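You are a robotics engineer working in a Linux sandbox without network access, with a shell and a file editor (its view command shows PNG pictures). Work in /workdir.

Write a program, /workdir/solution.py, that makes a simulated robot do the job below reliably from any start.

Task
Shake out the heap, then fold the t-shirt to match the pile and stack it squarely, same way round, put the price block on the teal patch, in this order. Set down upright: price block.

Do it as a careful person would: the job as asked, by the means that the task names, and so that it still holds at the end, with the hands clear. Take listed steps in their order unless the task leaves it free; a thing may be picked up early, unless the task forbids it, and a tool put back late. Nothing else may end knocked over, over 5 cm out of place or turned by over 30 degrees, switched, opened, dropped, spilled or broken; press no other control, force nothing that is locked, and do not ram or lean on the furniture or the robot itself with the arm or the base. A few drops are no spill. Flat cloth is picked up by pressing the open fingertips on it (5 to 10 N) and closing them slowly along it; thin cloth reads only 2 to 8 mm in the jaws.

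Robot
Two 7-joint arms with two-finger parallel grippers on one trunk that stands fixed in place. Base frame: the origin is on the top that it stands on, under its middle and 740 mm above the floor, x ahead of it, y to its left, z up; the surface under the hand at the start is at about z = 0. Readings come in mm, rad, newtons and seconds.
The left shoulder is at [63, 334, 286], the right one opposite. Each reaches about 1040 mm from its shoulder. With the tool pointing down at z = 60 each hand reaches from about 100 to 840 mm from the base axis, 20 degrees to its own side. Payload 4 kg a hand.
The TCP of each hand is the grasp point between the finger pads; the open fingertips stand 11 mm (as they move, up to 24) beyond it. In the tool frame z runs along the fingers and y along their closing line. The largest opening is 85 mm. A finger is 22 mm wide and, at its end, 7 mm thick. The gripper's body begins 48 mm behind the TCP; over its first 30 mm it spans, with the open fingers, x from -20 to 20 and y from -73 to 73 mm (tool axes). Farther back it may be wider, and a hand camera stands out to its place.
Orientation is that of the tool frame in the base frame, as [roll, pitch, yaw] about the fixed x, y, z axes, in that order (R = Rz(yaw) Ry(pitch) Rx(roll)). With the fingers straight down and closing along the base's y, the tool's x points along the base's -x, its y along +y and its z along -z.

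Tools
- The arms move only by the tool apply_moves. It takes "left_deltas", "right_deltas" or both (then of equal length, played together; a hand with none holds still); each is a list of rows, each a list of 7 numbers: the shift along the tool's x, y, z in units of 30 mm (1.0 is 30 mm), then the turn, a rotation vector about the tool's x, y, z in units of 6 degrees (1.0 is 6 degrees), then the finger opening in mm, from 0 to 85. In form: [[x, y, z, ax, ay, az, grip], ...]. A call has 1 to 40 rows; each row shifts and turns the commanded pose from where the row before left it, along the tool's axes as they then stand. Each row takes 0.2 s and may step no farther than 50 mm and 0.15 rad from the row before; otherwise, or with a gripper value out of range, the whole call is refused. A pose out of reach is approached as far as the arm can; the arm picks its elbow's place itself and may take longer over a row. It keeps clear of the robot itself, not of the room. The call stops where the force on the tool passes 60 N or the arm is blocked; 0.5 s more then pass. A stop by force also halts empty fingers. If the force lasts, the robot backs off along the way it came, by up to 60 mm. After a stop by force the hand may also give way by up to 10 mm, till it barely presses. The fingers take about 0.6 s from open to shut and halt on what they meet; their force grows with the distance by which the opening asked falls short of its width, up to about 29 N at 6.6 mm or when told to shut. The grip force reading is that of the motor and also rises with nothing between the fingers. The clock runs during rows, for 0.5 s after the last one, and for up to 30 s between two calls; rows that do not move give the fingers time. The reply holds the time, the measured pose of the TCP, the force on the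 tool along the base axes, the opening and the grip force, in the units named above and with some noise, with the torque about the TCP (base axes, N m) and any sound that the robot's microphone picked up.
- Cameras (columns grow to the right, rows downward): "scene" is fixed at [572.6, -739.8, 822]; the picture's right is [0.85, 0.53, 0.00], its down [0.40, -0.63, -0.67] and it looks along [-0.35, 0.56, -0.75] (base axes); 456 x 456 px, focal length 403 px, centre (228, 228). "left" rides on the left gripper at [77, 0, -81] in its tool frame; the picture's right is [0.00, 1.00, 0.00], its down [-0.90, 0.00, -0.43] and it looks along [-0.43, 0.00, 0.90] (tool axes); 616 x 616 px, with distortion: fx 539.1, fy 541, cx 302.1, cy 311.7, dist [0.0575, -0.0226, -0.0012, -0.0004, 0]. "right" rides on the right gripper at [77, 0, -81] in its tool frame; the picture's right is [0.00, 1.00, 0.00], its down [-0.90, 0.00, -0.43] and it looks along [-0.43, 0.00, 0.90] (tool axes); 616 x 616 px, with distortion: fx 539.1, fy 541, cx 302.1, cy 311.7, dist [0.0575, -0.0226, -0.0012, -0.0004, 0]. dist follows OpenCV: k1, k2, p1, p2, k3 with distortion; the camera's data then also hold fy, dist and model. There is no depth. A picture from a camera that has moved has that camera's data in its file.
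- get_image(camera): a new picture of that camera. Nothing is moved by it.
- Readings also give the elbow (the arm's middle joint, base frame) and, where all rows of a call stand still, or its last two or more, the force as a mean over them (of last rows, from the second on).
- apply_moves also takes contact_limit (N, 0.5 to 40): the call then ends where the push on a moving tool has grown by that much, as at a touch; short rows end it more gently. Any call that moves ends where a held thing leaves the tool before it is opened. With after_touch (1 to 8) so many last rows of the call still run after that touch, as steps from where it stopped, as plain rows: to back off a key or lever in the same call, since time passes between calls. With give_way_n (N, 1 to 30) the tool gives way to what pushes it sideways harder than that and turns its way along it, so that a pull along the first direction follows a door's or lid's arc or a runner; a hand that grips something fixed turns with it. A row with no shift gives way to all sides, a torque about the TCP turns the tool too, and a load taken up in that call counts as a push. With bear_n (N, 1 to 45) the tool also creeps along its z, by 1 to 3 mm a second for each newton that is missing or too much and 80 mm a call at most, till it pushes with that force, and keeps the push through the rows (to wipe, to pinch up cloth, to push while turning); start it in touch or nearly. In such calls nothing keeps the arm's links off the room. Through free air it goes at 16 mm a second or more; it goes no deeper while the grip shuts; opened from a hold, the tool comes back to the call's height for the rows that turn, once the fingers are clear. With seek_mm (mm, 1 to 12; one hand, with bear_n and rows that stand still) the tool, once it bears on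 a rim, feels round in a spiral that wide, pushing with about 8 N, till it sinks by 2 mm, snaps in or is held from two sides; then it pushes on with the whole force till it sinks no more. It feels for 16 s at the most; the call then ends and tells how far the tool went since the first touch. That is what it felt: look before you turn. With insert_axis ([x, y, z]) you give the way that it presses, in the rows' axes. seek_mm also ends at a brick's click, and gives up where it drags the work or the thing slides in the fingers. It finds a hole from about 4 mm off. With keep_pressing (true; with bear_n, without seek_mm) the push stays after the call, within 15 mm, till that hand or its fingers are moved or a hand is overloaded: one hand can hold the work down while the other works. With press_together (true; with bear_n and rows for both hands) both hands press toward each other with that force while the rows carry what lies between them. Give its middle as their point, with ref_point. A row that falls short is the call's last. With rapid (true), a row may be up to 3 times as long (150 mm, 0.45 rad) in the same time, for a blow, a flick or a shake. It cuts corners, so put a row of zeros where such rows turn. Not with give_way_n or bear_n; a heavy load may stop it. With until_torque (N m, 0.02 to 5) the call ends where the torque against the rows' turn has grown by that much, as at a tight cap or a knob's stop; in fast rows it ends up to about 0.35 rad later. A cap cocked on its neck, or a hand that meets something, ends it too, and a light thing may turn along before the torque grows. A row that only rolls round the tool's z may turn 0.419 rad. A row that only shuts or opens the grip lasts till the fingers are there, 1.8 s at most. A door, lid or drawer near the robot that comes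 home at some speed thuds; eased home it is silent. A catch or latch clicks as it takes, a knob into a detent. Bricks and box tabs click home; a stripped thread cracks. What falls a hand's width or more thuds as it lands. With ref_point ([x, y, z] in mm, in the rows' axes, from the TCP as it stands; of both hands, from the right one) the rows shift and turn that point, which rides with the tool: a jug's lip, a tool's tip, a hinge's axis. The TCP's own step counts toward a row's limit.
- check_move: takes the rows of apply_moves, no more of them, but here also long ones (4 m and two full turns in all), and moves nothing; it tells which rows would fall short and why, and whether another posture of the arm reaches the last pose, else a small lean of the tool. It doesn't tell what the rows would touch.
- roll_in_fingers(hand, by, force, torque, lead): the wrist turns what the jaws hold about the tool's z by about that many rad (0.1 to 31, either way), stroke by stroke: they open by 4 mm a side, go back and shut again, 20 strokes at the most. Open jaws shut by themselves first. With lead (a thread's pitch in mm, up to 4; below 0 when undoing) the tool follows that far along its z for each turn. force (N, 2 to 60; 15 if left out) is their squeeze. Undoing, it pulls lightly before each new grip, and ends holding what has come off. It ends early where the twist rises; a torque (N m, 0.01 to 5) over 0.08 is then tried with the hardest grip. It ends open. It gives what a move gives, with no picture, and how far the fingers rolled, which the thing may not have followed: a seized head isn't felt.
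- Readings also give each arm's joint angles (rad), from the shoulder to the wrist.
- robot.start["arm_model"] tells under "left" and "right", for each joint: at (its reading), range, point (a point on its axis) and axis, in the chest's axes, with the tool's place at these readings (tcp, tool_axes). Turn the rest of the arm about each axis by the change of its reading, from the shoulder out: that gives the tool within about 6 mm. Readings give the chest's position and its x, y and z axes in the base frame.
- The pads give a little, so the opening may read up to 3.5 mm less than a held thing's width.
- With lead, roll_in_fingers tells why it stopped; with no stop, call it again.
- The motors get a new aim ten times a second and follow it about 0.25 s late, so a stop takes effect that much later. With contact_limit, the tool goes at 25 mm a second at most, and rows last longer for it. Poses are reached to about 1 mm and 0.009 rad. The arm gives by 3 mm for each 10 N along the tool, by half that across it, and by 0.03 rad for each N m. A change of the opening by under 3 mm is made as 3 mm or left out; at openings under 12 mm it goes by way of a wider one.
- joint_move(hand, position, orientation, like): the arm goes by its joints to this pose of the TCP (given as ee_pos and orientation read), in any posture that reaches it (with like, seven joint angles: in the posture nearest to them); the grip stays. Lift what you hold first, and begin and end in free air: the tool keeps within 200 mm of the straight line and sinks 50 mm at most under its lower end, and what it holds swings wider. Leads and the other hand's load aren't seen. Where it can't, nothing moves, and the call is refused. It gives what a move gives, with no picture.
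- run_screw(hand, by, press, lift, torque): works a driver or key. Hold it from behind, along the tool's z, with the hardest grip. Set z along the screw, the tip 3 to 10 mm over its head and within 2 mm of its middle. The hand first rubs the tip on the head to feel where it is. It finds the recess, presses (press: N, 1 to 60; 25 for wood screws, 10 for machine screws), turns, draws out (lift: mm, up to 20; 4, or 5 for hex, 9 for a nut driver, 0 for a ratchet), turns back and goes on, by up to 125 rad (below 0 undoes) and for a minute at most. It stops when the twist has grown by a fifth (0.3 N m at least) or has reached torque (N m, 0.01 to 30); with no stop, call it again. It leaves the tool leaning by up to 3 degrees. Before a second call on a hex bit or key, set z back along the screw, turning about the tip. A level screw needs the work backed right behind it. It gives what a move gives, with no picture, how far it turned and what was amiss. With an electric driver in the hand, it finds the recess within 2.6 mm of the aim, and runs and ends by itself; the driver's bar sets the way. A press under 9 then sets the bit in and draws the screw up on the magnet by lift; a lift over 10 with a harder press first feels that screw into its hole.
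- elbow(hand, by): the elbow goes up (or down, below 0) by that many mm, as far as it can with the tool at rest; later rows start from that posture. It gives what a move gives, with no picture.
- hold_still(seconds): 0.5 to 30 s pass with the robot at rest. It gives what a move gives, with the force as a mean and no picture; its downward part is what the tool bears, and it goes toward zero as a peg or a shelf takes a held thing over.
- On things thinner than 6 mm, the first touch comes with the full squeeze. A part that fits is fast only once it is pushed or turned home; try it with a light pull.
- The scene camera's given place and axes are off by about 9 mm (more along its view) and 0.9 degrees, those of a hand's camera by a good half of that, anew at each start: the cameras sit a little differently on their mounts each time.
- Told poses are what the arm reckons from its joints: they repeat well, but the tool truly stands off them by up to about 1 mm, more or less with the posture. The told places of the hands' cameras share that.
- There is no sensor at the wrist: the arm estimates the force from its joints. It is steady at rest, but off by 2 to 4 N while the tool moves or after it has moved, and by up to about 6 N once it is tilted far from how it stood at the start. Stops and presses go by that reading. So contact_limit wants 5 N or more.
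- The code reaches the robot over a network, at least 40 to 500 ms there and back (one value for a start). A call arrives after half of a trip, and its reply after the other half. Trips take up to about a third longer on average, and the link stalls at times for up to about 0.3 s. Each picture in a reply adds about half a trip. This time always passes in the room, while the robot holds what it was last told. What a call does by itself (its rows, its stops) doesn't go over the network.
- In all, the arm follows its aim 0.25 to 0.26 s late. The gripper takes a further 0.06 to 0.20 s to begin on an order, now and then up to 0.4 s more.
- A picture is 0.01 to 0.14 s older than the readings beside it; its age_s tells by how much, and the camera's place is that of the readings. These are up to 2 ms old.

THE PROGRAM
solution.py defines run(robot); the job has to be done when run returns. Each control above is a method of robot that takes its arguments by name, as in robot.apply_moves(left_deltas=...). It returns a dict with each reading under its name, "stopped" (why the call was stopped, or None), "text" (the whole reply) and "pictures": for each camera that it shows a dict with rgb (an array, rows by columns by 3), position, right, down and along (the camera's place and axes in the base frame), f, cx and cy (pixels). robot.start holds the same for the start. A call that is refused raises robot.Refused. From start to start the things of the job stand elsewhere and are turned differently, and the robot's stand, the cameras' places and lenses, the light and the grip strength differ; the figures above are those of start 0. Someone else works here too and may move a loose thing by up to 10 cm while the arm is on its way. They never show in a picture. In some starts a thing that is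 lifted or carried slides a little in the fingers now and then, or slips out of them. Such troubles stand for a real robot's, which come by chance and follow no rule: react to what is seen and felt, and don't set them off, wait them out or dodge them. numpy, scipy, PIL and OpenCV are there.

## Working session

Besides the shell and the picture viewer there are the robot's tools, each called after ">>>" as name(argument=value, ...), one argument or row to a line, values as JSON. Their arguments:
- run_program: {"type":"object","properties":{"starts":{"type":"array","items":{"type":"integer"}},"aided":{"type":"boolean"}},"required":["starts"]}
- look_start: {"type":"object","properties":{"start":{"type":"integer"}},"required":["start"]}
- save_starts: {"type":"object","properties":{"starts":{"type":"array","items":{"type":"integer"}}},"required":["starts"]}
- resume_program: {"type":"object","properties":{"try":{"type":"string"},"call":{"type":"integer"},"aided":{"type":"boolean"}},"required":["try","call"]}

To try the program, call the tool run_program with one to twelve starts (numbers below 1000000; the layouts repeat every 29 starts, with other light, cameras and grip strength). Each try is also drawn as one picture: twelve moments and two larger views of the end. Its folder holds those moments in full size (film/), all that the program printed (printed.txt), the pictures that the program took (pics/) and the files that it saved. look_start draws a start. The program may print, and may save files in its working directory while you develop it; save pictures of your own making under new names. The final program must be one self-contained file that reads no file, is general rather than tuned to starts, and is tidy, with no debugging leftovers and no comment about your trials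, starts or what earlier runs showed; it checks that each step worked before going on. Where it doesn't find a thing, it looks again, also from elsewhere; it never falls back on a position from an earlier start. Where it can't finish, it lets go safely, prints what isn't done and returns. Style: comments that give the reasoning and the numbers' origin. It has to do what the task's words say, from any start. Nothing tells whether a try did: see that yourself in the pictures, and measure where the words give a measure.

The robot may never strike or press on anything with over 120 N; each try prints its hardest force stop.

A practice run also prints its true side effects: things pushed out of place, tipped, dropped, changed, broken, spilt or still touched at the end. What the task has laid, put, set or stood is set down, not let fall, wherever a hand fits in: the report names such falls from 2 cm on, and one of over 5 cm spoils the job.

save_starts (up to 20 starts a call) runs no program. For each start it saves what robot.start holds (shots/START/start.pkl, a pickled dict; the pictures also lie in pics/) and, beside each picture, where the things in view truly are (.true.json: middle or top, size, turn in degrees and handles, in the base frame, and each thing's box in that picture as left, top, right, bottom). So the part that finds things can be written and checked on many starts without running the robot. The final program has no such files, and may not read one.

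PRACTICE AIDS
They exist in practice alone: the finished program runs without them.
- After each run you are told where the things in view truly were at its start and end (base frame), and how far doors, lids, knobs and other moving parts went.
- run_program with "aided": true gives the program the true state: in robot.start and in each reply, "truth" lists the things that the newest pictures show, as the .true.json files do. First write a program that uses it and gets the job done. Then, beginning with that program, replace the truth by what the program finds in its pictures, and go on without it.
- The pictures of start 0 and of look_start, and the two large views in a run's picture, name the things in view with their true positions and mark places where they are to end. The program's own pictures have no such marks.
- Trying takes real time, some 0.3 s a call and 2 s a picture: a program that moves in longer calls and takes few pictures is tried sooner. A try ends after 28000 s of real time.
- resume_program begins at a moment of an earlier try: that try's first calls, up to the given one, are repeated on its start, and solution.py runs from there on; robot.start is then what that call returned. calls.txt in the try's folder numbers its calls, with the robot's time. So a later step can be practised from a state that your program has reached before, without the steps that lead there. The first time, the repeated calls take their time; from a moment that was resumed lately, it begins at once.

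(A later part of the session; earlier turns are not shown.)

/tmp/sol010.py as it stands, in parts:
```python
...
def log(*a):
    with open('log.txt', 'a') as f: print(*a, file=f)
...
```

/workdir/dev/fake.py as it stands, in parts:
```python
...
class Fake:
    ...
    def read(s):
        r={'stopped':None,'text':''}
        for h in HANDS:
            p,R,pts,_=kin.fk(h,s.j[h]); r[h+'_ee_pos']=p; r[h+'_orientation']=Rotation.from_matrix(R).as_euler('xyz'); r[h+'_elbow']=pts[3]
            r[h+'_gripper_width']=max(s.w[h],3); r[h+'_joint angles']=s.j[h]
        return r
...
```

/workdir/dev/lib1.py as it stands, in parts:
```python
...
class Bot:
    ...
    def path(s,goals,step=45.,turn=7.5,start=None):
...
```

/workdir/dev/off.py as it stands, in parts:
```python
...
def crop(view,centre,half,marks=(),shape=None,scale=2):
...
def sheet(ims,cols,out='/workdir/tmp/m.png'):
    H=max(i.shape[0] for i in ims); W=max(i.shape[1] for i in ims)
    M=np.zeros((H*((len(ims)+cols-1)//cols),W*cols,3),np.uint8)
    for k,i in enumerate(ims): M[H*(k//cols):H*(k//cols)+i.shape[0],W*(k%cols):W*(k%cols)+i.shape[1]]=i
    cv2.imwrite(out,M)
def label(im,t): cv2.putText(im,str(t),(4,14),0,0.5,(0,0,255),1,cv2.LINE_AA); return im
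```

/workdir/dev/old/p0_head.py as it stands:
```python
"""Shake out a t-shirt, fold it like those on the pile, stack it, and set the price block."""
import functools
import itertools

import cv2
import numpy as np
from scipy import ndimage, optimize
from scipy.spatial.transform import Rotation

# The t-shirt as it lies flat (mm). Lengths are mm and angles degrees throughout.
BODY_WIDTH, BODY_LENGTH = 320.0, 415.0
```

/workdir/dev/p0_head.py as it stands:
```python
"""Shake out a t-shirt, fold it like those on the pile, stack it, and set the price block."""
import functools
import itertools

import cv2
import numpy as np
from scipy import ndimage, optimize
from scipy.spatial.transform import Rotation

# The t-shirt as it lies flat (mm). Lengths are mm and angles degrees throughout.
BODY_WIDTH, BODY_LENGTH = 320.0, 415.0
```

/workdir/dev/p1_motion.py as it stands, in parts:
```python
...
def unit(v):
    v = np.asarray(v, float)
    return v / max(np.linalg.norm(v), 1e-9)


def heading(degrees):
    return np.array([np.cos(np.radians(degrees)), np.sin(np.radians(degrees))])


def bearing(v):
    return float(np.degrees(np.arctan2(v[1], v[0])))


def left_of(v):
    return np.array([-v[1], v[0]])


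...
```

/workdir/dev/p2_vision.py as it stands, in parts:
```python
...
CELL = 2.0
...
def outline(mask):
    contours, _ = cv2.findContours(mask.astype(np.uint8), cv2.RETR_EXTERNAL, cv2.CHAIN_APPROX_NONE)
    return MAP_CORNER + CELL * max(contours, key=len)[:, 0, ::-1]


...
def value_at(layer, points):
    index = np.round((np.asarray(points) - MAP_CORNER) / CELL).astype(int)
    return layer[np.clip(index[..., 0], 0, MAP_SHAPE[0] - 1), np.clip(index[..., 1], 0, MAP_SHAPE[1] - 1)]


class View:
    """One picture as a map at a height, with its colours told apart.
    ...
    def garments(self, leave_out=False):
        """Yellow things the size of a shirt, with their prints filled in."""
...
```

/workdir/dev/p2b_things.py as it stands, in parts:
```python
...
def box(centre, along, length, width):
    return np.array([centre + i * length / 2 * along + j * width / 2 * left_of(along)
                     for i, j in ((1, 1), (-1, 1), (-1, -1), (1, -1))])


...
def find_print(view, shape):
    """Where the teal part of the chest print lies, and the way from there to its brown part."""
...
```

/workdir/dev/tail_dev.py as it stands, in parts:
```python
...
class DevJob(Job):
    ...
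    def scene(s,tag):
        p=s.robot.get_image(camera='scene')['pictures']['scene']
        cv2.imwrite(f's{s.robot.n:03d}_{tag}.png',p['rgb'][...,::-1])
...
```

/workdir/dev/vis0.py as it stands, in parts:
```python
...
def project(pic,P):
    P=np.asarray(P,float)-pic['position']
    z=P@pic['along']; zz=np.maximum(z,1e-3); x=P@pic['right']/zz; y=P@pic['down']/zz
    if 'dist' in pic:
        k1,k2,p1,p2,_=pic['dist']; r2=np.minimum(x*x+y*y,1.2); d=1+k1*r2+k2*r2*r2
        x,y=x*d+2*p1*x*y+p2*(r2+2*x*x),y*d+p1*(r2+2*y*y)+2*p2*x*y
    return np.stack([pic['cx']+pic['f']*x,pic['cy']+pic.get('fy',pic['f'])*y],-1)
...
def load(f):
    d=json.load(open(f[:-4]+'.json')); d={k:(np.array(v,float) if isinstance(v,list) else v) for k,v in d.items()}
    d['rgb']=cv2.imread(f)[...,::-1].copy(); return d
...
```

>>> run_program(
  starts=[6,9,13,15,18,20,23,25,28,4,21,19],
  aided=true,
)

```text
start 6: the program ran to its end; ended at 510 s after 151 calls; force stops 0; side effects: none; picture: runs/018_start6/film.png
truly, at the start (base frame, mm): rumpled yellow t-shirt middle [225.0, -579.0, 28.0], its own corners (two of the hem, then the upper outer ends) [[288.0, -596.0, 2.0], [258.0, -509.0, 2.0], [228.0, -482.0, 1.0], [270.0, -661.0, 1.0]], the middle of its top edge [125.0, -560.0, 2.0], 21% lying open; price block middle [548.0, 179.0, 17.0], turned 124.0 degrees; teal patch top [492.0, -50.0, 6.0], turned 87.0 degrees; folded yellow t-shirt middle [343.0, 19.0, 37.0], turned 88.0 degrees; folded yellow t-shirt middle [337.0, 20.0, 16.0], turned 87.0 degrees; shirt board middle [372.0, 16.0, 3.0], turned 87.0 degrees
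truly, at the end (base frame, mm): rumpled yellow t-shirt middle [361.0, 25.0, 65.0], its own corners (two of the hem, then the upper outer ends) [[283.0, -32.0, 55.0], [288.0, 90.0, 54.0], [291.0, 43.0, 55.0], [340.0, 79.0, 68.0]], the middle of its top edge [240.0, 22.0, 49.0], 27% lying open; price block middle [494.0, -50.0, 23.0], turned 87.0 degrees; teal patch top [492.0, -50.0, 6.0], turned 87.0 degrees; napkin middle [251.0, 503.0, 20.0], its own corners [[259.0, 415.0, 1.0], [273.0, 485.0, 6.0], [260.0, 607.0, 1.0], [169.0, 444.0, 1.0]], 24% lying open; folded yellow t-shirt middle [343.0, 19.0, 37.0], turned 88.0 degrees
open v8 1801 [315, 438]
 top [-18, -13, -4, -22] z [89.0]
Stacked; mm to spare: dev 100
The job is done.

start 9: the program ran to its end; ended at 491 s after 155 calls; force stops 0; side effects: none; picture: runs/018_start9/film.png
truly, at the start (base frame, mm): rumpled yellow t-shirt middle [170.0, -618.0, 28.0], its own corners (two of the hem, then the upper outer ends) [[235.0, -618.0, 2.0], [183.0, -542.0, 2.0], [147.0, -524.0, 1.0], [235.0, -685.0, 1.0]], the middle of its top edge [68.0, -626.0, 2.0], 20% lying open; price block middle [468.0, 110.0, 17.0], turned 90.0 degrees; teal patch top [403.0, -63.0, 6.0], turned 89.0 degrees; folded yellow t-shirt middle [252.0, 0.0, 37.0], turned 90.0 degrees; shirt board middle [281.0, -2.0, 3.0], turned 89.0 degrees; folded yellow t-shirt middle [246.0, 0.0, 16.0], turned 89.0 degrees
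truly, at the end (base frame, mm): rumpled yellow t-shirt middle [257.0, 1.0, 62.0], its own corners (two of the hem, then the upper outer ends) [[182.0, -63.0, 53.0], [176.0, 78.0, 56.0], [187.0, -20.0, 60.0], [220.0, 66.0, 61.0]], the middle of its top edge [134.0, -9.0, 43.0], 29% lying open; price block middle [404.0, -62.0, 23.0], turned 90.0 degrees; teal patch top [403.0, -63.0, 6.0], turned 89.0 degrees; napkin middle [150.0, 453.0, 20.0], its own corners [[159.0, 365.0, 1.0], [173.0, 435.0, 6.0], [160.0, 557.0, 1.0], [69.0, 394.0, 1.0]], 24% lying open
open v7 1363 [320, 422]
 top [-8, -14, -6, -14] z [82.0]
Stacked; mm to spare: dev 100
The job is done.

start 13: the program ran to its end; ended at 400 s after 137 calls; force stops 0; side effects: none; picture: runs/018_start13/film.png
truly, at the start (base frame, mm): rumpled yellow t-shirt middle [218.0, -653.0, 28.0], its own corners (two of the hem, then the upper outer ends) [[281.0, -669.0, 2.0], [250.0, -583.0, 2.0], [219.0, -556.0, 1.0], [264.0, -734.0, 1.0]], the middle of its top edge [118.0, -635.0, 2.0], 20% lying open; price block middle [468.0, 124.0, 17.0], turned 84.0 degrees; teal patch top [402.0, -29.0, 6.0], turned 92.0 degrees; folded yellow t-shirt middle [249.0, 29.0, 37.0], turned 92.0 degrees; shirt board middle [278.0, 28.0, 3.0], turned 92.0 degrees; folded yellow t-shirt middle [240.0, 27.0, 16.0], turned 91.0 degrees
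truly, at the end (base frame, mm): rumpled yellow t-shirt middle [260.0, 25.0, 64.0], its own corners (two of the hem, then the upper outer ends) [[218.0, -58.0, 51.0], [193.0, 86.0, 57.0], [188.0, 44.0, 55.0], [204.0, 4.0, 57.0]], the middle of its top edge [132.0, 0.0, 47.0], 29% lying open; price block middle [404.0, -29.0, 23.0], turned 91.0 degrees; teal patch top [402.0, -29.0, 6.0], turned 92.0 degrees; napkin middle [150.0, 453.0, 20.0], its own corners [[159.0, 365.0, 1.0], [173.0, 435.0, 6.0], [160.0, 557.0, 1.0], [69.0, 394.0, 1.0]], 24% lying open
open v6 1289 [317, 428]
 top [-14, -17, -4, -7] z [88.0]
Stacked; mm to spare: dev 100
The job is done.

start 15: the program ran to its end; ended at 461 s after 140 calls; force stops 0; side effects: none; picture: runs/018_start15/film.png
truly, at the start (base frame, mm): rumpled yellow t-shirt middle [238.0, -655.0, 28.0], its own corners (two of the hem, then the upper outer ends) [[300.0, -675.0, 2.0], [275.0, -587.0, 2.0], [245.0, -558.0, 1.0], [278.0, -739.0, 1.0]], the middle of its top edge [139.0, -630.0, 2.0], 20% lying open; price block middle [566.0, 92.0, 17.0], turned 89.0 degrees; teal patch top [496.0, -19.0, 6.0], turned 88.0 degrees; folded yellow t-shirt middle [347.0, 49.0, 37.0], turned 88.0 degrees; folded yellow t-shirt middle [340.0, 50.0, 16.0], turned 87.0 degrees; shirt board middle [376.0, 46.0, 3.0], turned 88.0 degrees
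truly, at the end (base frame, mm): rumpled yellow t-shirt middle [355.0, 57.0, 63.0], its own corners (two of the hem, then the upper outer ends) [[274.0, 6.0, 53.0], [286.0, 110.0, 49.0], [302.0, 21.0, 69.0], [314.0, 118.0, 70.0]], the middle of its top edge [228.0, 68.0, 43.0], 29% lying open; price block middle [497.0, -19.0, 23.0], turned 86.0 degrees; teal patch top [496.0, -19.0, 6.0], turned 88.0 degrees; folded yellow t-shirt middle [347.0, 49.0, 37.0], turned 88.0 degrees; folded yellow t-shirt middle [340.0, 50.0, 16.0], turned 87.0 degrees; shirt board middle [376.0, 46.0, 3.0], turned 88.0 degrees
open v7 1346 [319, 438]
 top [-12, -11, -5, -11] z [85.0]
Stacked; mm to spare: dev 100
The job is done.

start 18: the program ran to its end; ended at 402 s after 138 calls; force stops 0; side effects: none; picture: runs/018_start18/film.png
truly, at the start (base frame, mm): rumpled yellow t-shirt middle [108.0, -626.0, 28.0], its own corners (two of the hem, then the upper outer ends) [[161.0, -664.0, 2.0], [164.0, -572.0, 2.0], [144.0, -537.0, 1.0], [122.0, -719.0, 1.0]], the middle of its top edge [21.0, -574.0, 2.0], 20% lying open; price block middle [463.0, 141.0, 17.0], turned 121.0 degrees; teal patch top [392.0, -77.0, 6.0], turned 92.0 degrees; folded yellow t-shirt middle [239.0, -21.0, 37.0], turned 92.0 degrees; shirt board middle [267.0, -21.0, 3.0], turned 92.0 degrees; folded yellow t-shirt middle [229.0, -23.0, 16.0], turned 91.0 degrees
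truly, at the end (base frame, mm): rumpled yellow t-shirt middle [254.0, -15.0, 63.0], its own corners (two of the hem, then the upper outer ends) [[196.0, -95.0, 53.0], [195.0, 71.0, 64.0], [175.0, -42.0, 52.0], [207.0, 14.0, 53.0]], the middle of its top edge [131.0, -19.0, 50.0], 31% lying open; price block middle [393.0, -76.0, 23.0], turned 90.0 degrees; teal patch top [392.0, -77.0, 6.0], turned 92.0 degrees; napkin middle [151.0, 453.0, 20.0], its own corners [[159.0, 365.0, 1.0], [173.0, 435.0, 6.0], [160.0, 557.0, 1.0], [69.0, 394.0, 1.0]], 24% lying open
open v7 1409 [319, 423]
 top [-9, -7, -8, -16] z [89.0]
Stacked; mm to spare: dev 100
The job is done.

start 20: the program ran to its end; ended at 501 s after 148 calls; force stops 0; side effects: none; picture: runs/018_start20/film.png
truly, at the start (base frame, mm): rumpled yellow t-shirt middle [197.0, -616.0, 28.0], its own corners (two of the hem, then the upper outer ends) [[252.0, -651.0, 2.0], [250.0, -560.0, 2.0], [229.0, -525.0, 1.0], [215.0, -708.0, 1.0]], the middle of its top edge [108.0, -567.0, 2.0], 20% lying open; price block middle [505.0, 126.0, 17.0], turned 90.0 degrees; teal patch top [440.0, -32.0, 6.0], turned 88.0 degrees; folded yellow t-shirt middle [290.0, 34.0, 37.0], turned 89.0 degrees; shirt board middle [319.0, 31.0, 3.0], turned 88.0 degrees; folded yellow t-shirt middle [283.0, 35.0, 16.0], turned 88.0 degrees
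truly, at the end (base frame, mm): rumpled yellow t-shirt middle [310.0, 34.0, 65.0], its own corners (two of the hem, then the upper outer ends) [[265.0, -34.0, 51.0], [242.0, 100.0, 54.0], [251.0, -12.0, 65.0], [255.0, 83.0, 63.0]], the middle of its top edge [184.0, 36.0, 49.0], 29% lying open; price block middle [440.0, -33.0, 23.0], turned 90.0 degrees; teal patch top [440.0, -32.0, 6.0], turned 88.0 degrees; napkin middle [201.0, 453.0, 20.0], its own corners [[209.0, 365.0, 1.0], [223.0, 435.0, 6.0], [210.0, 557.0, 1.0], [119.0, 394.0, 1.0]], 24% lying open; folded yellow t-shirt middle [290.0, 34.0, 37.0], turned 89.0 degrees; folded yellow t-shirt middle [283.0, 35.0, 16.0], turned 88.0 degrees
open v6 1110 [317, 438]
 top [-16, -17, -7, -14] z [91.0]
Stacked; mm to spare: dev 100
The job is done.

start 23: the program ran to its end; ended at 420 s after 137 calls; force stops 0; side effects: none; picture: runs/018_start23/film.png
truly, at the start (base frame, mm): rumpled yellow t-shirt middle [298.0, -650.0, 28.0], its own corners (two of the hem, then the upper outer ends) [[351.0, -689.0, 2.0], [354.0, -597.0, 2.0], [335.0, -561.0, 1.0], [311.0, -743.0, 1.0]], the middle of its top edge [211.0, -597.0, 2.0], 21% lying open; price block middle [561.0, 115.0, 17.0], turned 85.0 degrees; teal patch top [494.0, -35.0, 6.0], turned 91.0 degrees; folded yellow t-shirt middle [342.0, 24.0, 37.0], turned 91.0 degrees; folded yellow t-shirt middle [334.0, 23.0, 16.0], turned 90.0 degrees; shirt board middle [371.0, 23.0, 3.0], turned 91.0 degrees
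truly, at the end (base frame, mm): rumpled yellow t-shirt middle [356.0, 24.0, 63.0], its own corners (two of the hem, then the upper outer ends) [[292.0, -11.0, 55.0], [292.0, 98.0, 61.0], [278.0, -4.0, 64.0], [323.0, 79.0, 64.0]], the middle of its top edge [233.0, 1.0, 49.0], 29% lying open; price block middle [494.0, -37.0, 23.0], turned 90.0 degrees; teal patch top [494.0, -35.0, 6.0], turned 91.0 degrees; napkin middle [251.0, 453.0, 20.0], its own corners [[259.0, 365.0, 1.0], [273.0, 435.0, 6.0], [260.0, 557.0, 1.0], [169.0, 394.0, 1.0]], 24% lying open; folded yellow t-shirt middle [342.0, 24.0, 37.0], turned 91.0 degrees
open v6 1259 [318, 441]
 top [-14, -19, -6, -6] z [85.0]
Stacked; mm to spare: dev 100
The job is done.

start 25: the program ran to its end; ended at 412 s after 135 calls; force stops 0; side effects: none; picture: runs/018_start25/film.png
truly, at the start (base frame, mm): rumpled yellow t-shirt middle [320.0, -564.0, 28.0], its own corners (two of the hem, then the upper outer ends) [[376.0, -598.0, 2.0], [372.0, -506.0, 2.0], [351.0, -472.0, 1.0], [340.0, -655.0, 1.0]], the middle of its top edge [230.0, -517.0, 2.0], 20% lying open; price block middle [565.0, 180.0, 17.0], turned 91.0 degrees; teal patch top [502.0, 57.0, 6.0], turned 93.0 degrees; folded yellow t-shirt middle [347.0, 112.0, 37.0], turned 93.0 degrees; folded yellow t-shirt middle [338.0, 108.0, 16.0], turned 92.0 degrees; shirt board middle [376.0, 111.0, 3.0], turned 93.0 degrees
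truly, at the end (base frame, mm): rumpled yellow t-shirt middle [355.0, 110.0, 63.0], its own corners (two of the hem, then the upper outer ends) [[275.0, 46.0, 53.0], [284.0, 172.0, 54.0], [311.0, 56.0, 70.0], [304.0, 163.0, 63.0]], the middle of its top edge [229.0, 112.0, 45.0], 29% lying open; price block middle [500.0, 57.0, 23.0], turned 93.0 degrees; teal patch top [502.0, 57.0, 6.0], turned 93.0 degrees; folded yellow t-shirt middle [347.0, 112.0, 37.0], turned 93.0 degrees; napkin middle [250.0, 553.0, 20.0], its own corners [[259.0, 465.0, 1.0], [273.0, 535.0, 6.0], [260.0, 657.0, 1.0], [169.0, 494.0, 1.0]], 24% lying open; folded yellow t-shirt middle [338.0, 108.0, 16.0], turned 92.0 degrees; shirt board middle [376.0, 111.0, 3.0], turned 93.0 degrees
open v6 1070 [322, 422]
 top [-19, -14, -8, -2] z [85.0]
Stacked; mm to spare: dev 100
The job is done.

start 28: the program ran to its end; ended at 364 s after 129 calls; force stops 0; side effects: none; picture: runs/018_start28/film.png
truly, at the start (base frame, mm): rumpled yellow t-shirt middle [319.0, -538.0, 28.0], its own corners (two of the hem, then the upper outer ends) [[380.0, -563.0, 2.0], [361.0, -473.0, 2.0], [334.0, -443.0, 1.0], [354.0, -625.0, 1.0]], the middle of its top edge [223.0, -507.0, 2.0], 21% lying open; price block middle [568.0, 204.0, 17.0], turned 97.0 degrees; teal patch top [491.0, 43.0, 6.0], turned 86.0 degrees; folded yellow t-shirt middle [344.0, 116.0, 37.0], turned 86.0 degrees; shirt board middle [372.0, 112.0, 3.0], turned 86.0 degrees; folded yellow t-shirt middle [337.0, 118.0, 16.0], turned 85.0 degrees
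truly, at the end (base frame, mm): rumpled yellow t-shirt middle [353.0, 119.0, 65.0], its own corners (two of the hem, then the upper outer ends) [[308.0, 48.0, 54.0], [302.0, 187.0, 62.0], [287.0, 72.0, 59.0], [302.0, 159.0, 49.0]], the middle of its top edge [226.0, 142.0, 34.0], 28% lying open; price block middle [492.0, 43.0, 23.0], turned 86.0 degrees; teal patch top [491.0, 43.0, 6.0], turned 86.0 degrees; folded yellow t-shirt middle [344.0, 116.0, 37.0], turned 86.0 degrees; folded yellow t-shirt middle [337.0, 118.0, 16.0], turned 85.0 degrees; shirt board middle [372.0, 112.0, 3.0], turned 86.0 degrees; napkin middle [251.0, 553.0, 20.0], its own corners [[259.0, 465.0, 1.0], [273.0, 535.0, 6.0], [260.0, 657.0, 1.0], [169.0, 494.0, 1.0]], 24% lying open
open v6 959 [318, 439]
 top [-18, -20, -8, 3] z [88.0]
Stacked; mm to spare: dev 100
The job is done.

start 4: the program ran to its end; ended at 370 s after 134 calls; force stops 0; side effects: none; picture: runs/018_start4/film.png
truly, at the start (base frame, mm): rumpled yellow t-shirt middle [305.0, -647.0, 28.0], its own corners (two of the hem, then the upper outer ends) [[366.0, -672.0, 2.0], [347.0, -582.0, 2.0], [320.0, -552.0, 1.0], [340.0, -734.0, 1.0]], the middle of its top edge [209.0, -616.0, 2.0], 20% lying open; price block middle [568.0, 110.0, 17.0], turned 90.0 degrees; teal patch top [489.0, -40.0, 6.0], turned 84.0 degrees; folded yellow t-shirt middle [344.0, 36.0, 37.0], turned 85.0 degrees; folded yellow t-shirt middle [338.0, 40.0, 16.0], turned 84.0 degrees; shirt board middle [373.0, 32.0, 3.0], turned 84.0 degrees
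truly, at the end (base frame, mm): rumpled yellow t-shirt middle [361.0, 28.0, 64.0], its own corners (two of the hem, then the upper outer ends) [[276.0, 10.0, 55.0], [300.0, 93.0, 66.0], [308.0, 5.0, 74.0], [344.0, 82.0, 60.0]], the middle of its top edge [241.0, 14.0, 49.0], 26% lying open; price block middle [490.0, -40.0, 23.0], turned 85.0 degrees; teal patch top [489.0, -40.0, 6.0], turned 84.0 degrees; napkin middle [251.0, 453.0, 20.0], its own corners [[259.0, 365.0, 1.0], [273.0, 435.0, 6.0], [260.0, 557.0, 1.0], [169.0, 394.0, 1.0]], 24% lying open; folded yellow t-shirt middle [344.0, 36.0, 37.0], turned 85.0 degrees; folded yellow t-shirt middle [338.0, 40.0, 16.0], turned 84.0 degrees; shirt board middle [373.0, 32.0, 3.0], turned 84.0 degrees
open v5 952 [319, 440]
 top [-17, -19, -7, -11] z [91.0]
Stacked; mm to spare: dev 100
The job is done.

start 21: the program ran to its end; ended at 442 s after 143 calls; force stops 0; side effects: none; picture: runs/018_start21/film.png
truly, at the start (base frame, mm): rumpled yellow t-shirt middle [99.0, -596.0, 28.0], its own corners (two of the hem, then the upper outer ends) [[164.0, -601.0, 2.0], [118.0, -521.0, 2.0], [83.0, -501.0, 1.0], [158.0, -668.0, 1.0]], the middle of its top edge [-3.0, -596.0, 2.0], 21% lying open; price block middle [467.0, 125.0, 17.0], turned 93.0 degrees; teal patch top [396.0, -4.0, 6.0], turned 88.0 degrees; folded yellow t-shirt middle [247.0, 64.0, 37.0], turned 88.0 degrees; shirt board middle [276.0, 61.0, 3.0], turned 88.0 degrees; folded yellow t-shirt middle [241.0, 65.0, 16.0], turned 87.0 degrees
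truly, at the end (base frame, mm): rumpled yellow t-shirt middle [264.0, 62.0, 63.0], its own corners (two of the hem, then the upper outer ends) [[174.0, 21.0, 52.0], [187.0, 122.0, 52.0], [208.0, 43.0, 71.0], [207.0, 106.0, 55.0]], the middle of its top edge [145.0, 73.0, 49.0], 27% lying open; price block middle [396.0, -5.0, 23.0], turned 91.0 degrees; teal patch top [396.0, -4.0, 6.0], turned 88.0 degrees; folded yellow t-shirt middle [247.0, 64.0, 37.0], turned 88.0 degrees
open v7 1369 [317, 421]
 top [-16, -14, 0, -10] z [92.0]
Stacked; mm to spare: dev 100
The job is done.

start 19: the program ran to its end; ended at 391 s after 140 calls; force stops 0; side effects: none; picture: runs/018_start19/film.png
truly, at the start (base frame, mm): rumpled yellow t-shirt middle [287.0, -524.0, 28.0], its own corners (two of the hem, then the upper outer ends) [[340.0, -563.0, 2.0], [343.0, -471.0, 2.0], [324.0, -435.0, 1.0], [299.0, -617.0, 1.0]], the middle of its top edge [201.0, -470.0, 2.0], 21% lying open; price block middle [568.0, 210.0, 17.0], turned 90.0 degrees; teal patch top [506.0, 72.0, 6.0], turned 90.0 degrees; folded yellow t-shirt middle [354.0, 132.0, 37.0], turned 91.0 degrees; folded yellow t-shirt middle [347.0, 131.0, 16.0], turned 90.0 degrees; shirt board middle [383.0, 131.0, 3.0], turned 90.0 degrees
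truly, at the end (base frame, mm): rumpled yellow t-shirt middle [400.0, 128.0, 64.0], its own corners (two of the hem, then the upper outer ends) [[308.0, 58.0, 49.0], [319.0, 176.0, 58.0], [362.0, 73.0, 69.0], [372.0, 177.0, 65.0]], the middle of its top edge [287.0, 121.0, 49.0], 25% lying open; price block middle [506.0, 73.0, 23.0], turned 90.0 degrees; teal patch top [506.0, 72.0, 6.0], turned 90.0 degrees; folded yellow t-shirt middle [354.0, 132.0, 37.0], turned 91.0 degrees; shirt board middle [383.0, 131.0, 3.0], turned 90.0 degrees
open v6 1007 [318, 434]
 top [-16, -3, -9, 1] z [87.0]
Stacked; mm to spare: dev 100
The job is done.
```

```bash
cd /workdir; cat > dev/tops.py <<'E'
exec(open('/workdir/dev/off.py').read())
import pickle,re
I=lambda v:[int(round(float(x))) for x in v]
ims=[]
for d in sorted(glob.glob(f'runs/{sys.argv[1]}_start*'),key=lambda d:int(d[14:])):
    s=int(d[14:]); pic,grey,pile,pp,truth=pickle.load(open(d+'/top1.pkl','rb'))
    v=View(pic,grey,60.); c,al,L,W=pile
    sh=[x for x in truth if 'neck' in x][0]
    T=json.load(open(f'/workdir/shots/{s}/pics/000_scene.true.json'))['things']
    P=max([x for x in T if 'folded' in x['name']],key=lambda x:x['centre'][2])
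    tc=np.array(P['centre'][:2]); ta=heading(P['yaw']-90); ta*=np.sign(ta@al); ax=np.array([ta,left_of(ta)]).T
    q=(np.array(sh['corners'])[:,:2]-tc)@ax
    shape=[g for g in v.garments() if value_at(g,c)][0]; a,b=((outline(shape)-tc)@ax).T; fp=find_print(v,shape)
    print(s,'perr',I((c-tc)@ax),round(bearing(al)-bearing(ta)),'cen',I((np.array(sh['centre'][:2])-tc)@ax),'corn',[I(x) for x in q],'neck',I((np.array(sh['neck'][:2])-tc)@ax),'vis',I([a.min(),a.max(),b.min(),b.max()]),'print',I((fp[0]-pp[0])@ax),round(fp[1]-pp[1]))
    im=crop(v,tc,160,scale=2.4); px=lambda p:tuple(int(im.shape[0]/2-q) for q in ((np.array(p[:2])-tc)/CELL*2.4)[::-1])
    cv2.polylines(im,[np.array([px(p) for p in box(tc,ta,229,189)])],True,(255,0,0),1); cv2.circle(im,px(sh['neck']),3,(0,0,255),-1); ims.append(label(im,s))
sheet(ims,4)
E
python3 dev/tops.py 018
```

```text
4 perr [4, 0] 0 cen [18, -6] corn [[114, -83], [106, 75], [-99, 67], [-91, -100]] neck [-101, -31] vis [-112, 125, -99, 91] print [-14, -7] 4
6 perr [4, 1] 1 cen [18, 7] corn [[118, 71], [-82, 105], [-113, -54], [118, -76]] neck [-103, -1] vis [-109, 125, -88, 106] print [-16, 2] -3
9 perr [2, -1] 0 cen [5, 1] corn [[108, -82], [102, 74], [-106, 98], [-118, -79]] neck [-118, -9] vis [-122, 116, -106, 100] print [-28, -1] -2
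13 perr [2, -1] 0 cen [11, -4] corn [[114, -85], [101, 80], [-111, 72], [-111, -94]] neck [-118, -25] vis [-120, 119, -101, 97] print [-26, -10] 3
15 perr [1, 1] 2 cen [8, 8] corn [[112, 75], [-107, 103], [-113, -75], [111, -71]] neck [-120, 15] vis [-124, 116, -88, 106] print [-30, 10] -4
18 perr [2, 2] 1 cen [15, 5] corn [[114, -84], [112, 82], [-93, 105], [-101, -84]] neck [-108, 6] vis [-115, 127, -90, 113] print [-18, 9] -3
19 perr [3, 0] 0 cen [46, -5] corn [[131, -86], [132, 74], [-61, 80], [-58, -97]] neck [-67, -10] vis [-99, 139, -97, 89] print [19, -5] -1
20 perr [2, 0] 1 cen [20, 0] corn [[116, -83], [118, 75], [-99, 81], [-95, -91]] neck [-106, 0] vis [-113, 125, -94, 98] print [-16, 4] -3
21 perr [4, -1] 1 cen [17, -1] corn [[119, 69], [-66, 108], [-94, -93], [103, -86]] neck [-102, 5] vis [-111, 124, -95, 104] print [-12, 6] -5
23 perr [2, 0] 0 cen [14, 0] corn [[119, -78], [110, 71], [-101, 88], [-102, -90]] neck [-109, -21] vis [-118, 121, -93, 99] print [-17, -8] 2
25 perr [3, -2] 1 cen [8, -2] corn [[95, -87], [103, 78], [-101, 93], [-118, -84]] neck [-118, 6] vis [-122, 111, -98, 91] print [-30, 4] -7
28 perr [3, 0] 1 cen [9, 4] corn [[105, 84], [-122, 87], [-118, -80], [105, -80]] neck [-120, 18] vis [-116, 119, -93, 93] print [-40, 16] -4
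```

View /workdir/tmp/m.png

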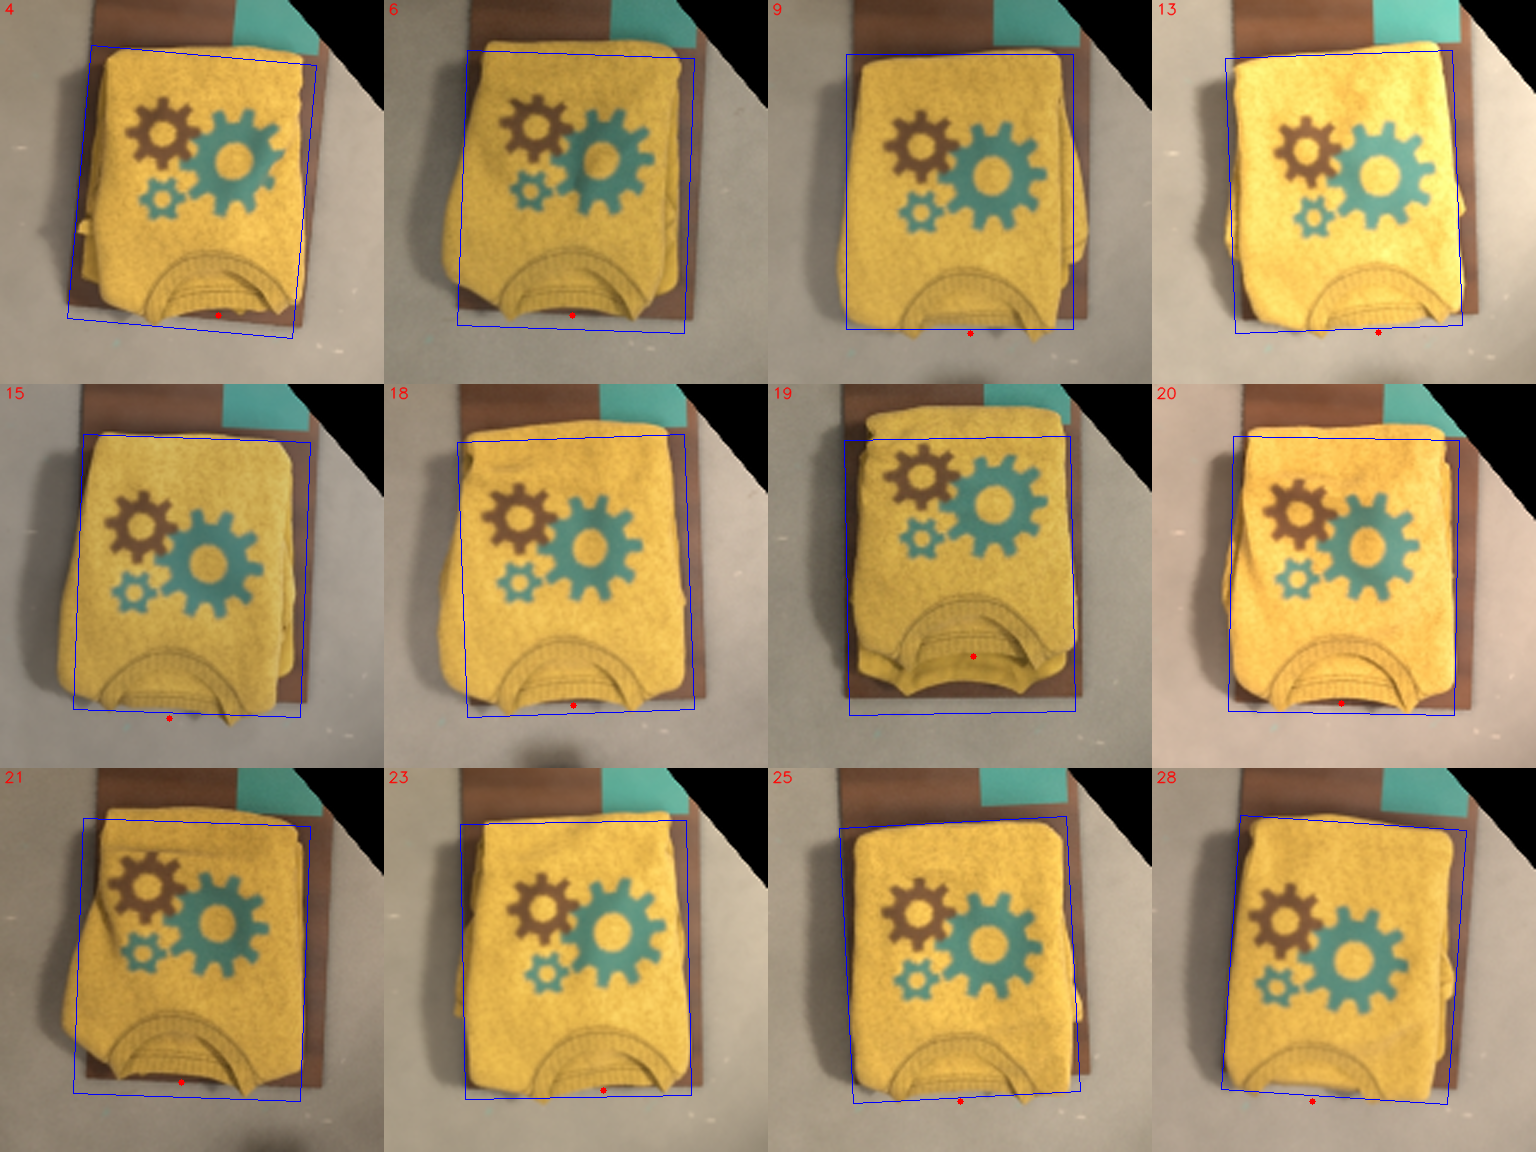

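```bash
cd /workdir; cat > tmp/a.py <<'E'
exec(open('/workdir/dev/off.py').read())
import pickle,re
I=lambda v:[int(round(float(x))) for x in v]
ims=[]
for d in sorted(glob.glob('runs/018_start*'),key=lambda d:int(d[14:])):
    s=int(d[14:]); L=open(d+'/log.txt').read().split('\n')
    i=max(k for k,l in enumerate(L) if l.startswith(' strip')); strip=L[i]
    p=max(k for k,l in enumerate(L) if '== pinch' in l); g=eval(L[p].split('pinch ')[1])
    kv=max(k for k,l in enumerate(L[:p]) if l.startswith('   == v')); k=int(L[kv][7:9])
    neck=np.array(eval(re.search(r'neck (\[.*?\])',L[kv-1])[1]))
    a,b=np.array(g['left'][0],float),np.array(g['right'][0],float); lf=unit(a-b); fw=-left_of(lf); up=heading(g['left'][1][0])
    pic,grey,pile,pp,truth=pickle.load(open(d+'/top1.pkl','rb')); sh=[x for x in truth if 'neck' in x][0]
    fin=(np.array(sh['neck'][:2])-pile[0])@np.array([pile[1],left_of(pile[1])]).T
    pin=[l for l in L[p:] if 'bear_n' in l][0]; w=re.findall(r'w=([\d.]+)',pin); po=[eval(x) for x in re.findall(r'[LR](\[.*?\])',pin)]
    hang=[l for l in L[p:] if 'lay_on_pile' in l][0]; ph=[eval(x) for x in re.findall(r'[LR](\[.*?\])',hang)]
    print(s,strip[10:],'skew',round(bearing(fw)-bearing(up)),'neck/grips',I([(neck[:2]-(a+b)/2)@fw,(neck[:2]-(a+b)/2)@lf]),'/body',round((neck[:2]-(a+b)/2)@left_of(up)),'final',I(fin),w,[x[3:] for x in po],[x[3:] for x in ph])
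    t=pickle.load(open(f'{d}/v{k:02d}.pkl','rb')); v=View(t[0],t[1]); ims.append(label(crop(v,(a+b)/2+90*fw,160,[(a,(0,0,255)),(b,(0,0,255)),(neck,(255,0,0))],scale=1.6),s))
sheet(ims,6)
E
python3 tmp/a.py; grep -A4 "lay_on_pile" runs/018_start19/log.txt | cut -c1-200 | head -5
```

```text
Traceback (most recent call last):
  File "/workdir/tmp/a.py", line 15, in <module>
    hang=[l for l in L[p:] if 'lay_on_pile' in l][0]; ph=[eval(x) for x in re.findall(r'[LR](\[.*?\])',hang)]
         ~~~~~~~~~~~~~~~~~~~~~~~~~~~~~~~~~~~~~~~~^^^
IndexError: list index out of range
```

View /workdir/tmp/m.png

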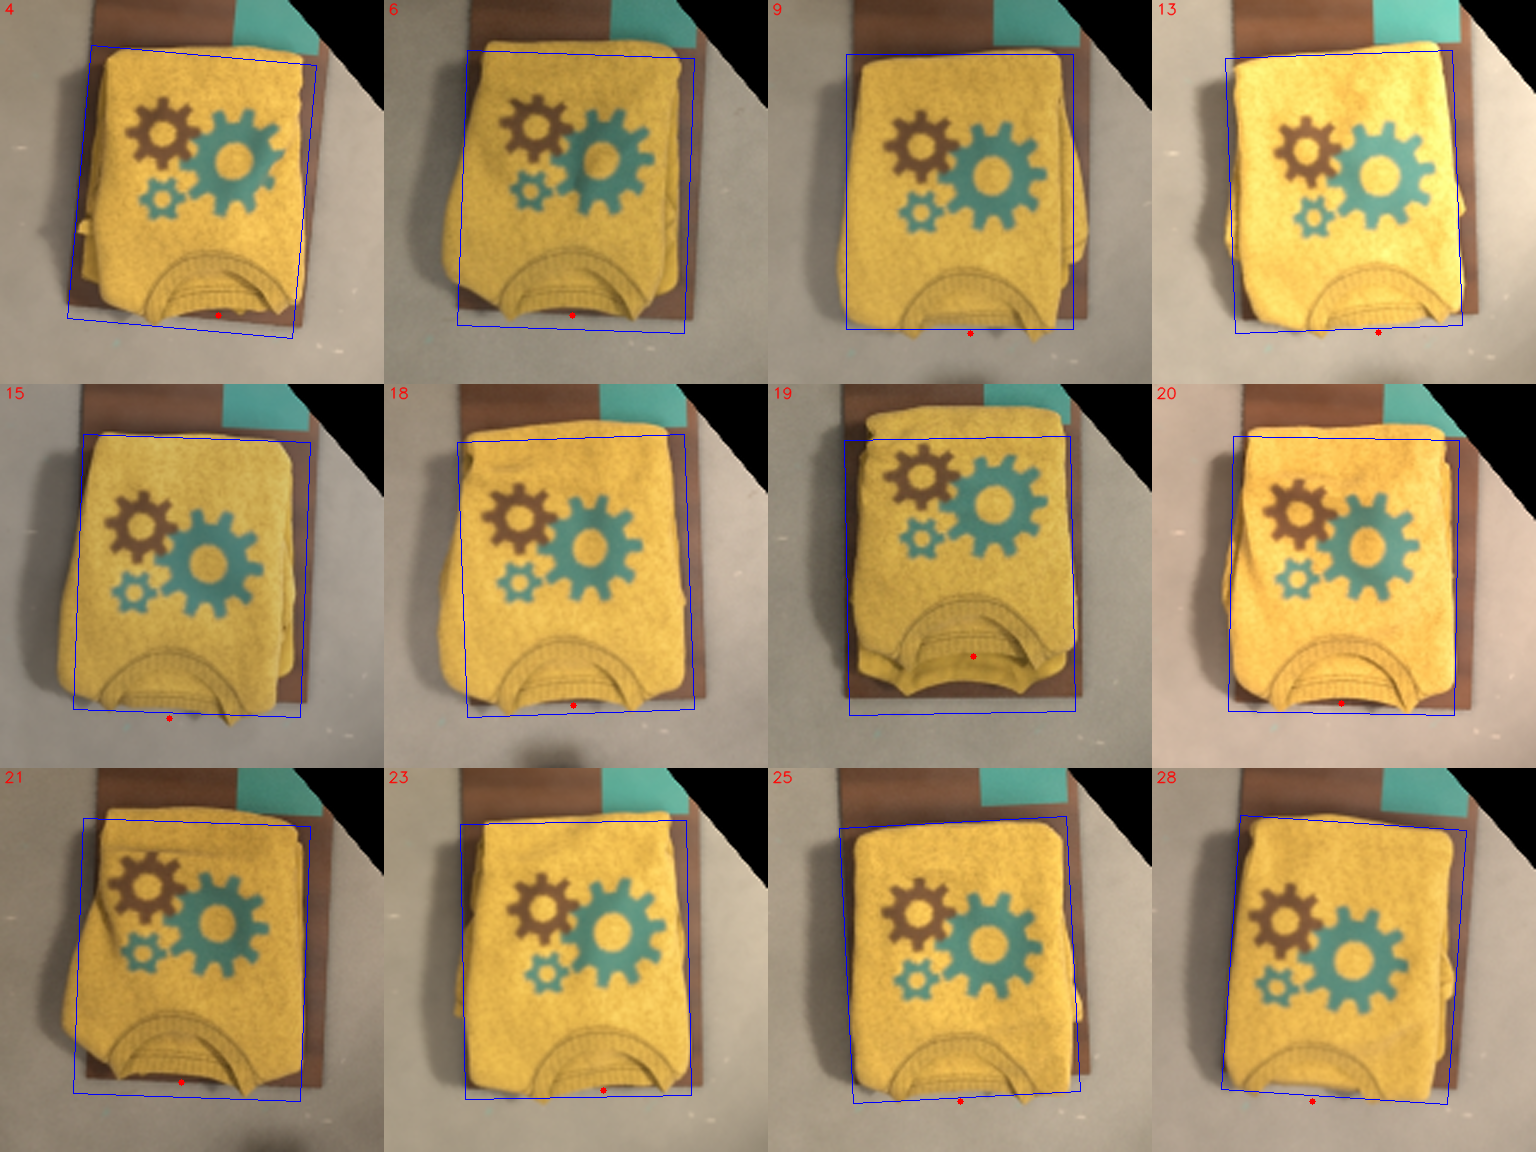

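```bash
cd /workdir; sed -i "s/hang=\[l for l in L\[p:\] if 'lay_on_pile' in l\]\[0\]/hang=L[L.index(pin)+1]/" tmp/a.py; python3 tmp/a.py; grep -A5 "bear_n" runs/018_start19/log.txt | tail -6 | cut -c1-200;  grep -A5 "bear_n" runs/018_start20/log.txt | tail -6 | cut -c1-200
```

```text
4 [[74, -78], [75, -83], [75, -87], [73, -91]] skew -2 neck/grips [185, -12] /body -18 final [-104, -31] ['7.6', '7.6'] [[260, -2, -12], [92, 1, 0]] [[254, -24, 6], [86, -30, 18]]
6  [[88, -79], [80, -88], [73, -93], [66, -98]] skew -3 neck/grips [186, -3] /body -12 final [-107, 0] ['6.7', '8.1'] [[260, -3, -16], [92, 0, 0]] [[261, -12, 12], [93, -36, 18]]
9  [[77, -86], [74, -90], [70, -90], [73, -87]] skew -3 neck/grips [135, 7] /body -1 final [-120, -8] ['6.8', '8.5'] [[260, -2, -12], [92, 1, 0]] [[261, -18, 12], [93, -48, 18]]
13 [[71, -72], [79, -79], [82, -84], [86, -86]] skew -14 neck/grips [172, -9] /body -51 final [-120, -23] ['8.0', '7.5'] [[260, -1, -8], [92, 0, 4]] [[278, -36, 6], [110, -48, 18]]
15 [[71, -77], [73, -83], [78, -86], [81, -91]] skew -2 neck/grips [169, 1] /body -6 final [-120, 18] ['8.4', '7.3'] [[260, -2, -12], [92, 0, 0]] [[263, -24, 7], [95, -30, 18]]
18 [[73, -83], [74, -84], [76, -85], [77, -92]] skew -10 neck/grips [141, -4] /body -29 final [-110, 7] ['7.7', '7.7'] [[260, -2, -12], [92, 0, 0]] [[273, -42, -6], [104, -48, 6]]
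19 [[74, -77], [81, -75], [86, -78], [92, -80]] skew 0 neck/grips [172, 1] /body 2 final [-70, -10] ['8.4', '9.1'] [[260, 0, -5], [92, 0, 8]] [[259, -36, 0], [91, -12, 6]]
20 [[80, -75], [82, -83], [80, -84], [85, -90]] skew -5 neck/grips [184, 6] /body -8 final [-108, 2] ['8.4', '8.1'] [[260, -1, -4], [92, 0, 8]] [[263, -24, 12], [95, -42, 18]]
21 [[69, -75], [73, -81], [79, -84], [81, -93]] skew 2 neck/grips [140, 2] /body 7 final [-106, 8] ['8.5', '8.5'] [[260, -1, -8], [92, 0, 4]] [[259, -18, 24], [91, -48, 30]]
23 [[70, -84], [73, -85], [76, -82], [83, -85]] skew -1 neck/grips [186, -4] /body -6 final [-111, -21] ['8.7', '8.1'] [[260, -1, -12], [92, 1, 0]] [[258, -12, 12], [90, -36, 18]]
25 [[74, -82], [74, -86], [80, -86], [83, -87]] skew -1 neck/grips [159, -3] /body -6 final [-120, 9] ['6.5', '6.7'] [[260, -2, -12], [92, 0, 0]] [[265, -36, -6], [97, -6, 0]]
28 [[54, -84], [69, -87], [76, -91], [83, -95]] skew -6 neck/grips [191, 9] /body -10 final [-122, 20] ['8.8', '7.2'] [[260, -1, -8], [92, 0, 4]] [[263, -36, 0], [95, -6, 6]]
#116 [2292s t=338.8] call<_order 8 {'bear_n': 7.0}  L[459, -189, 32, 260, 0, -5] f[2, 1, 7] w=8.4 e489 R[463, -285, 32, 92, 0, 8] f[1, 0, 7] w=9.1 e617
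#117 [2445s t=346.4] call<_order 30   L[231, 173, 336, 259, -36, 0] f[0, -1, -2] w=7.7 e695 R[223, 73, 336, 91, -12, 6] f[0, 0, 0] w=8.9 e688
#118 [2492s t=349.4] call<_order 11   L[345, 177, 187, 260, -24, -6] f[-1, 0, 0] w=7.7 e657 R[345, 76, 187, 92, -18, 6] f[0, 0, 0] w=8.4 e621
#119 [2562s t=353.1] call<_order 13   L[498, 179, 97, 259, -42, 0] f[0, 0, -1] w=23.5 e457 R[497, 76, 97, 91, -36, 12] f[0, 2, 0] w=24.0 e411
#120 [2583s t=357.1] call<_order 11   L[482, 179, 203, 259, 0, 0] f[0, 0, -1] w=50.9 e660 R[485, 76, 204, 91, -6, 12] f[0, 1, -1] w=49.9 e605
#121 [2588s t=361.3] call<_order 17   L[411, 152, 451, 130, -3, -9] f[1, 0, 0] w=85.2 e699 R[446, -581, 332, 150, 0, 0] f[0, 1, 0] w=85.2 e678
#123 [2664s t=434.6] call<_order 8 {'bear_n': 7.0}  L[396, -298, 33, 260, -1, -4] f[1, 0, 7] w=8.4 e432 R[391, -394, 32, 92, 0, 8] f[1, -1, 7] w=8.1 e625
#124 [2744s t=441.8] call<_order 30   L[160, 70, 335, 263, -24, 12] f[-1, 0, -1] w=7.5 e696 R[168, -28, 335, 95, -42, 18] f[0, 1, 1] w=7.2 e692
#125 [2788s t=445.9] call<_order 11   L[280, 77, 186, 262, -24, 0] f[-1, -1, 1] w=7.5 e659 R[282, -23, 187, 94, -24, 12] f[-1, -1, 0] w=6.9 e658
#126 [2828s t=449.7] call<_order 13   L[432, 77, 96, 261, -42, 0] f[-1, 0, -2] w=23.7 e486 R[431, -24, 97, 93, -36, 12] f[0, 0, 2] w=24.0 e510
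#127 [2836s t=453.9] call<_order 11   L[418, 78, 202, 261, 0, 0] f[-1, -2, 0] w=50.4 e665 R[419, -24, 205, 93, -6, 12] f[0, 1, -1] w=50.1 e650
#128 [2843s t=458.6] call<_order 17   L[284, -8, 452, 130, 6, 0] f[-2, -1, 0] w=85.2 e698 R[364, -683, 330, 150, 0, 0] f[-2, -1, -1] w=84.9 e666
```

View /workdir/tmp/m.png

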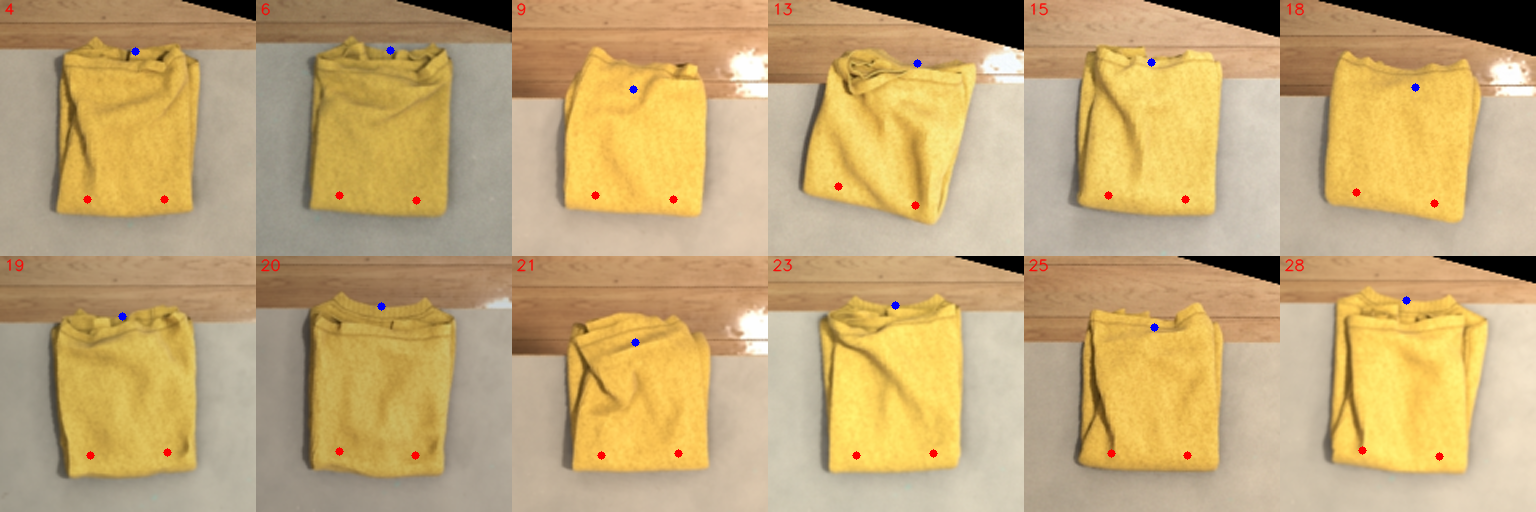

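```bash
cd /workdir; python3 - <<'E'
import glob,cv2,numpy as np,json,sys
sys.path.insert(0,'dev')
from vis0 import *
ims=[]
for s in [4,6,9,13,15,18,19,20,21,23,25,28]:
    f=sorted(glob.glob(f'runs/018_start{s}/pics/*scene.png'))[-1]; p=load(f)
    T=json.load(open(f'/workdir/shots/{s}/pics/000_scene.true.json'))['things']; P=max([x for x in T if 'folded' in x['name']],key=lambda x:x['centre'][2])
    u,v=project(p,P['centre']).astype(int); im=np.pad(p['rgb'],((70,70),(70,70),(0,0)))[v+10:v+130,u:u+140][...,::-1]
    im=cv2.resize(im,None,fx=2.7,fy=2.7,interpolation=cv2.INTER_CUBIC); cv2.putText(im,str(s),(4,16),0,.6,(0,0,255),2); ims.append(im)
cv2.imwrite('tmp/m.png',np.vstack([np.hstack(ims[i:i+4]) for i in (0,4,8)]))
E
```

```text
(no output)
```

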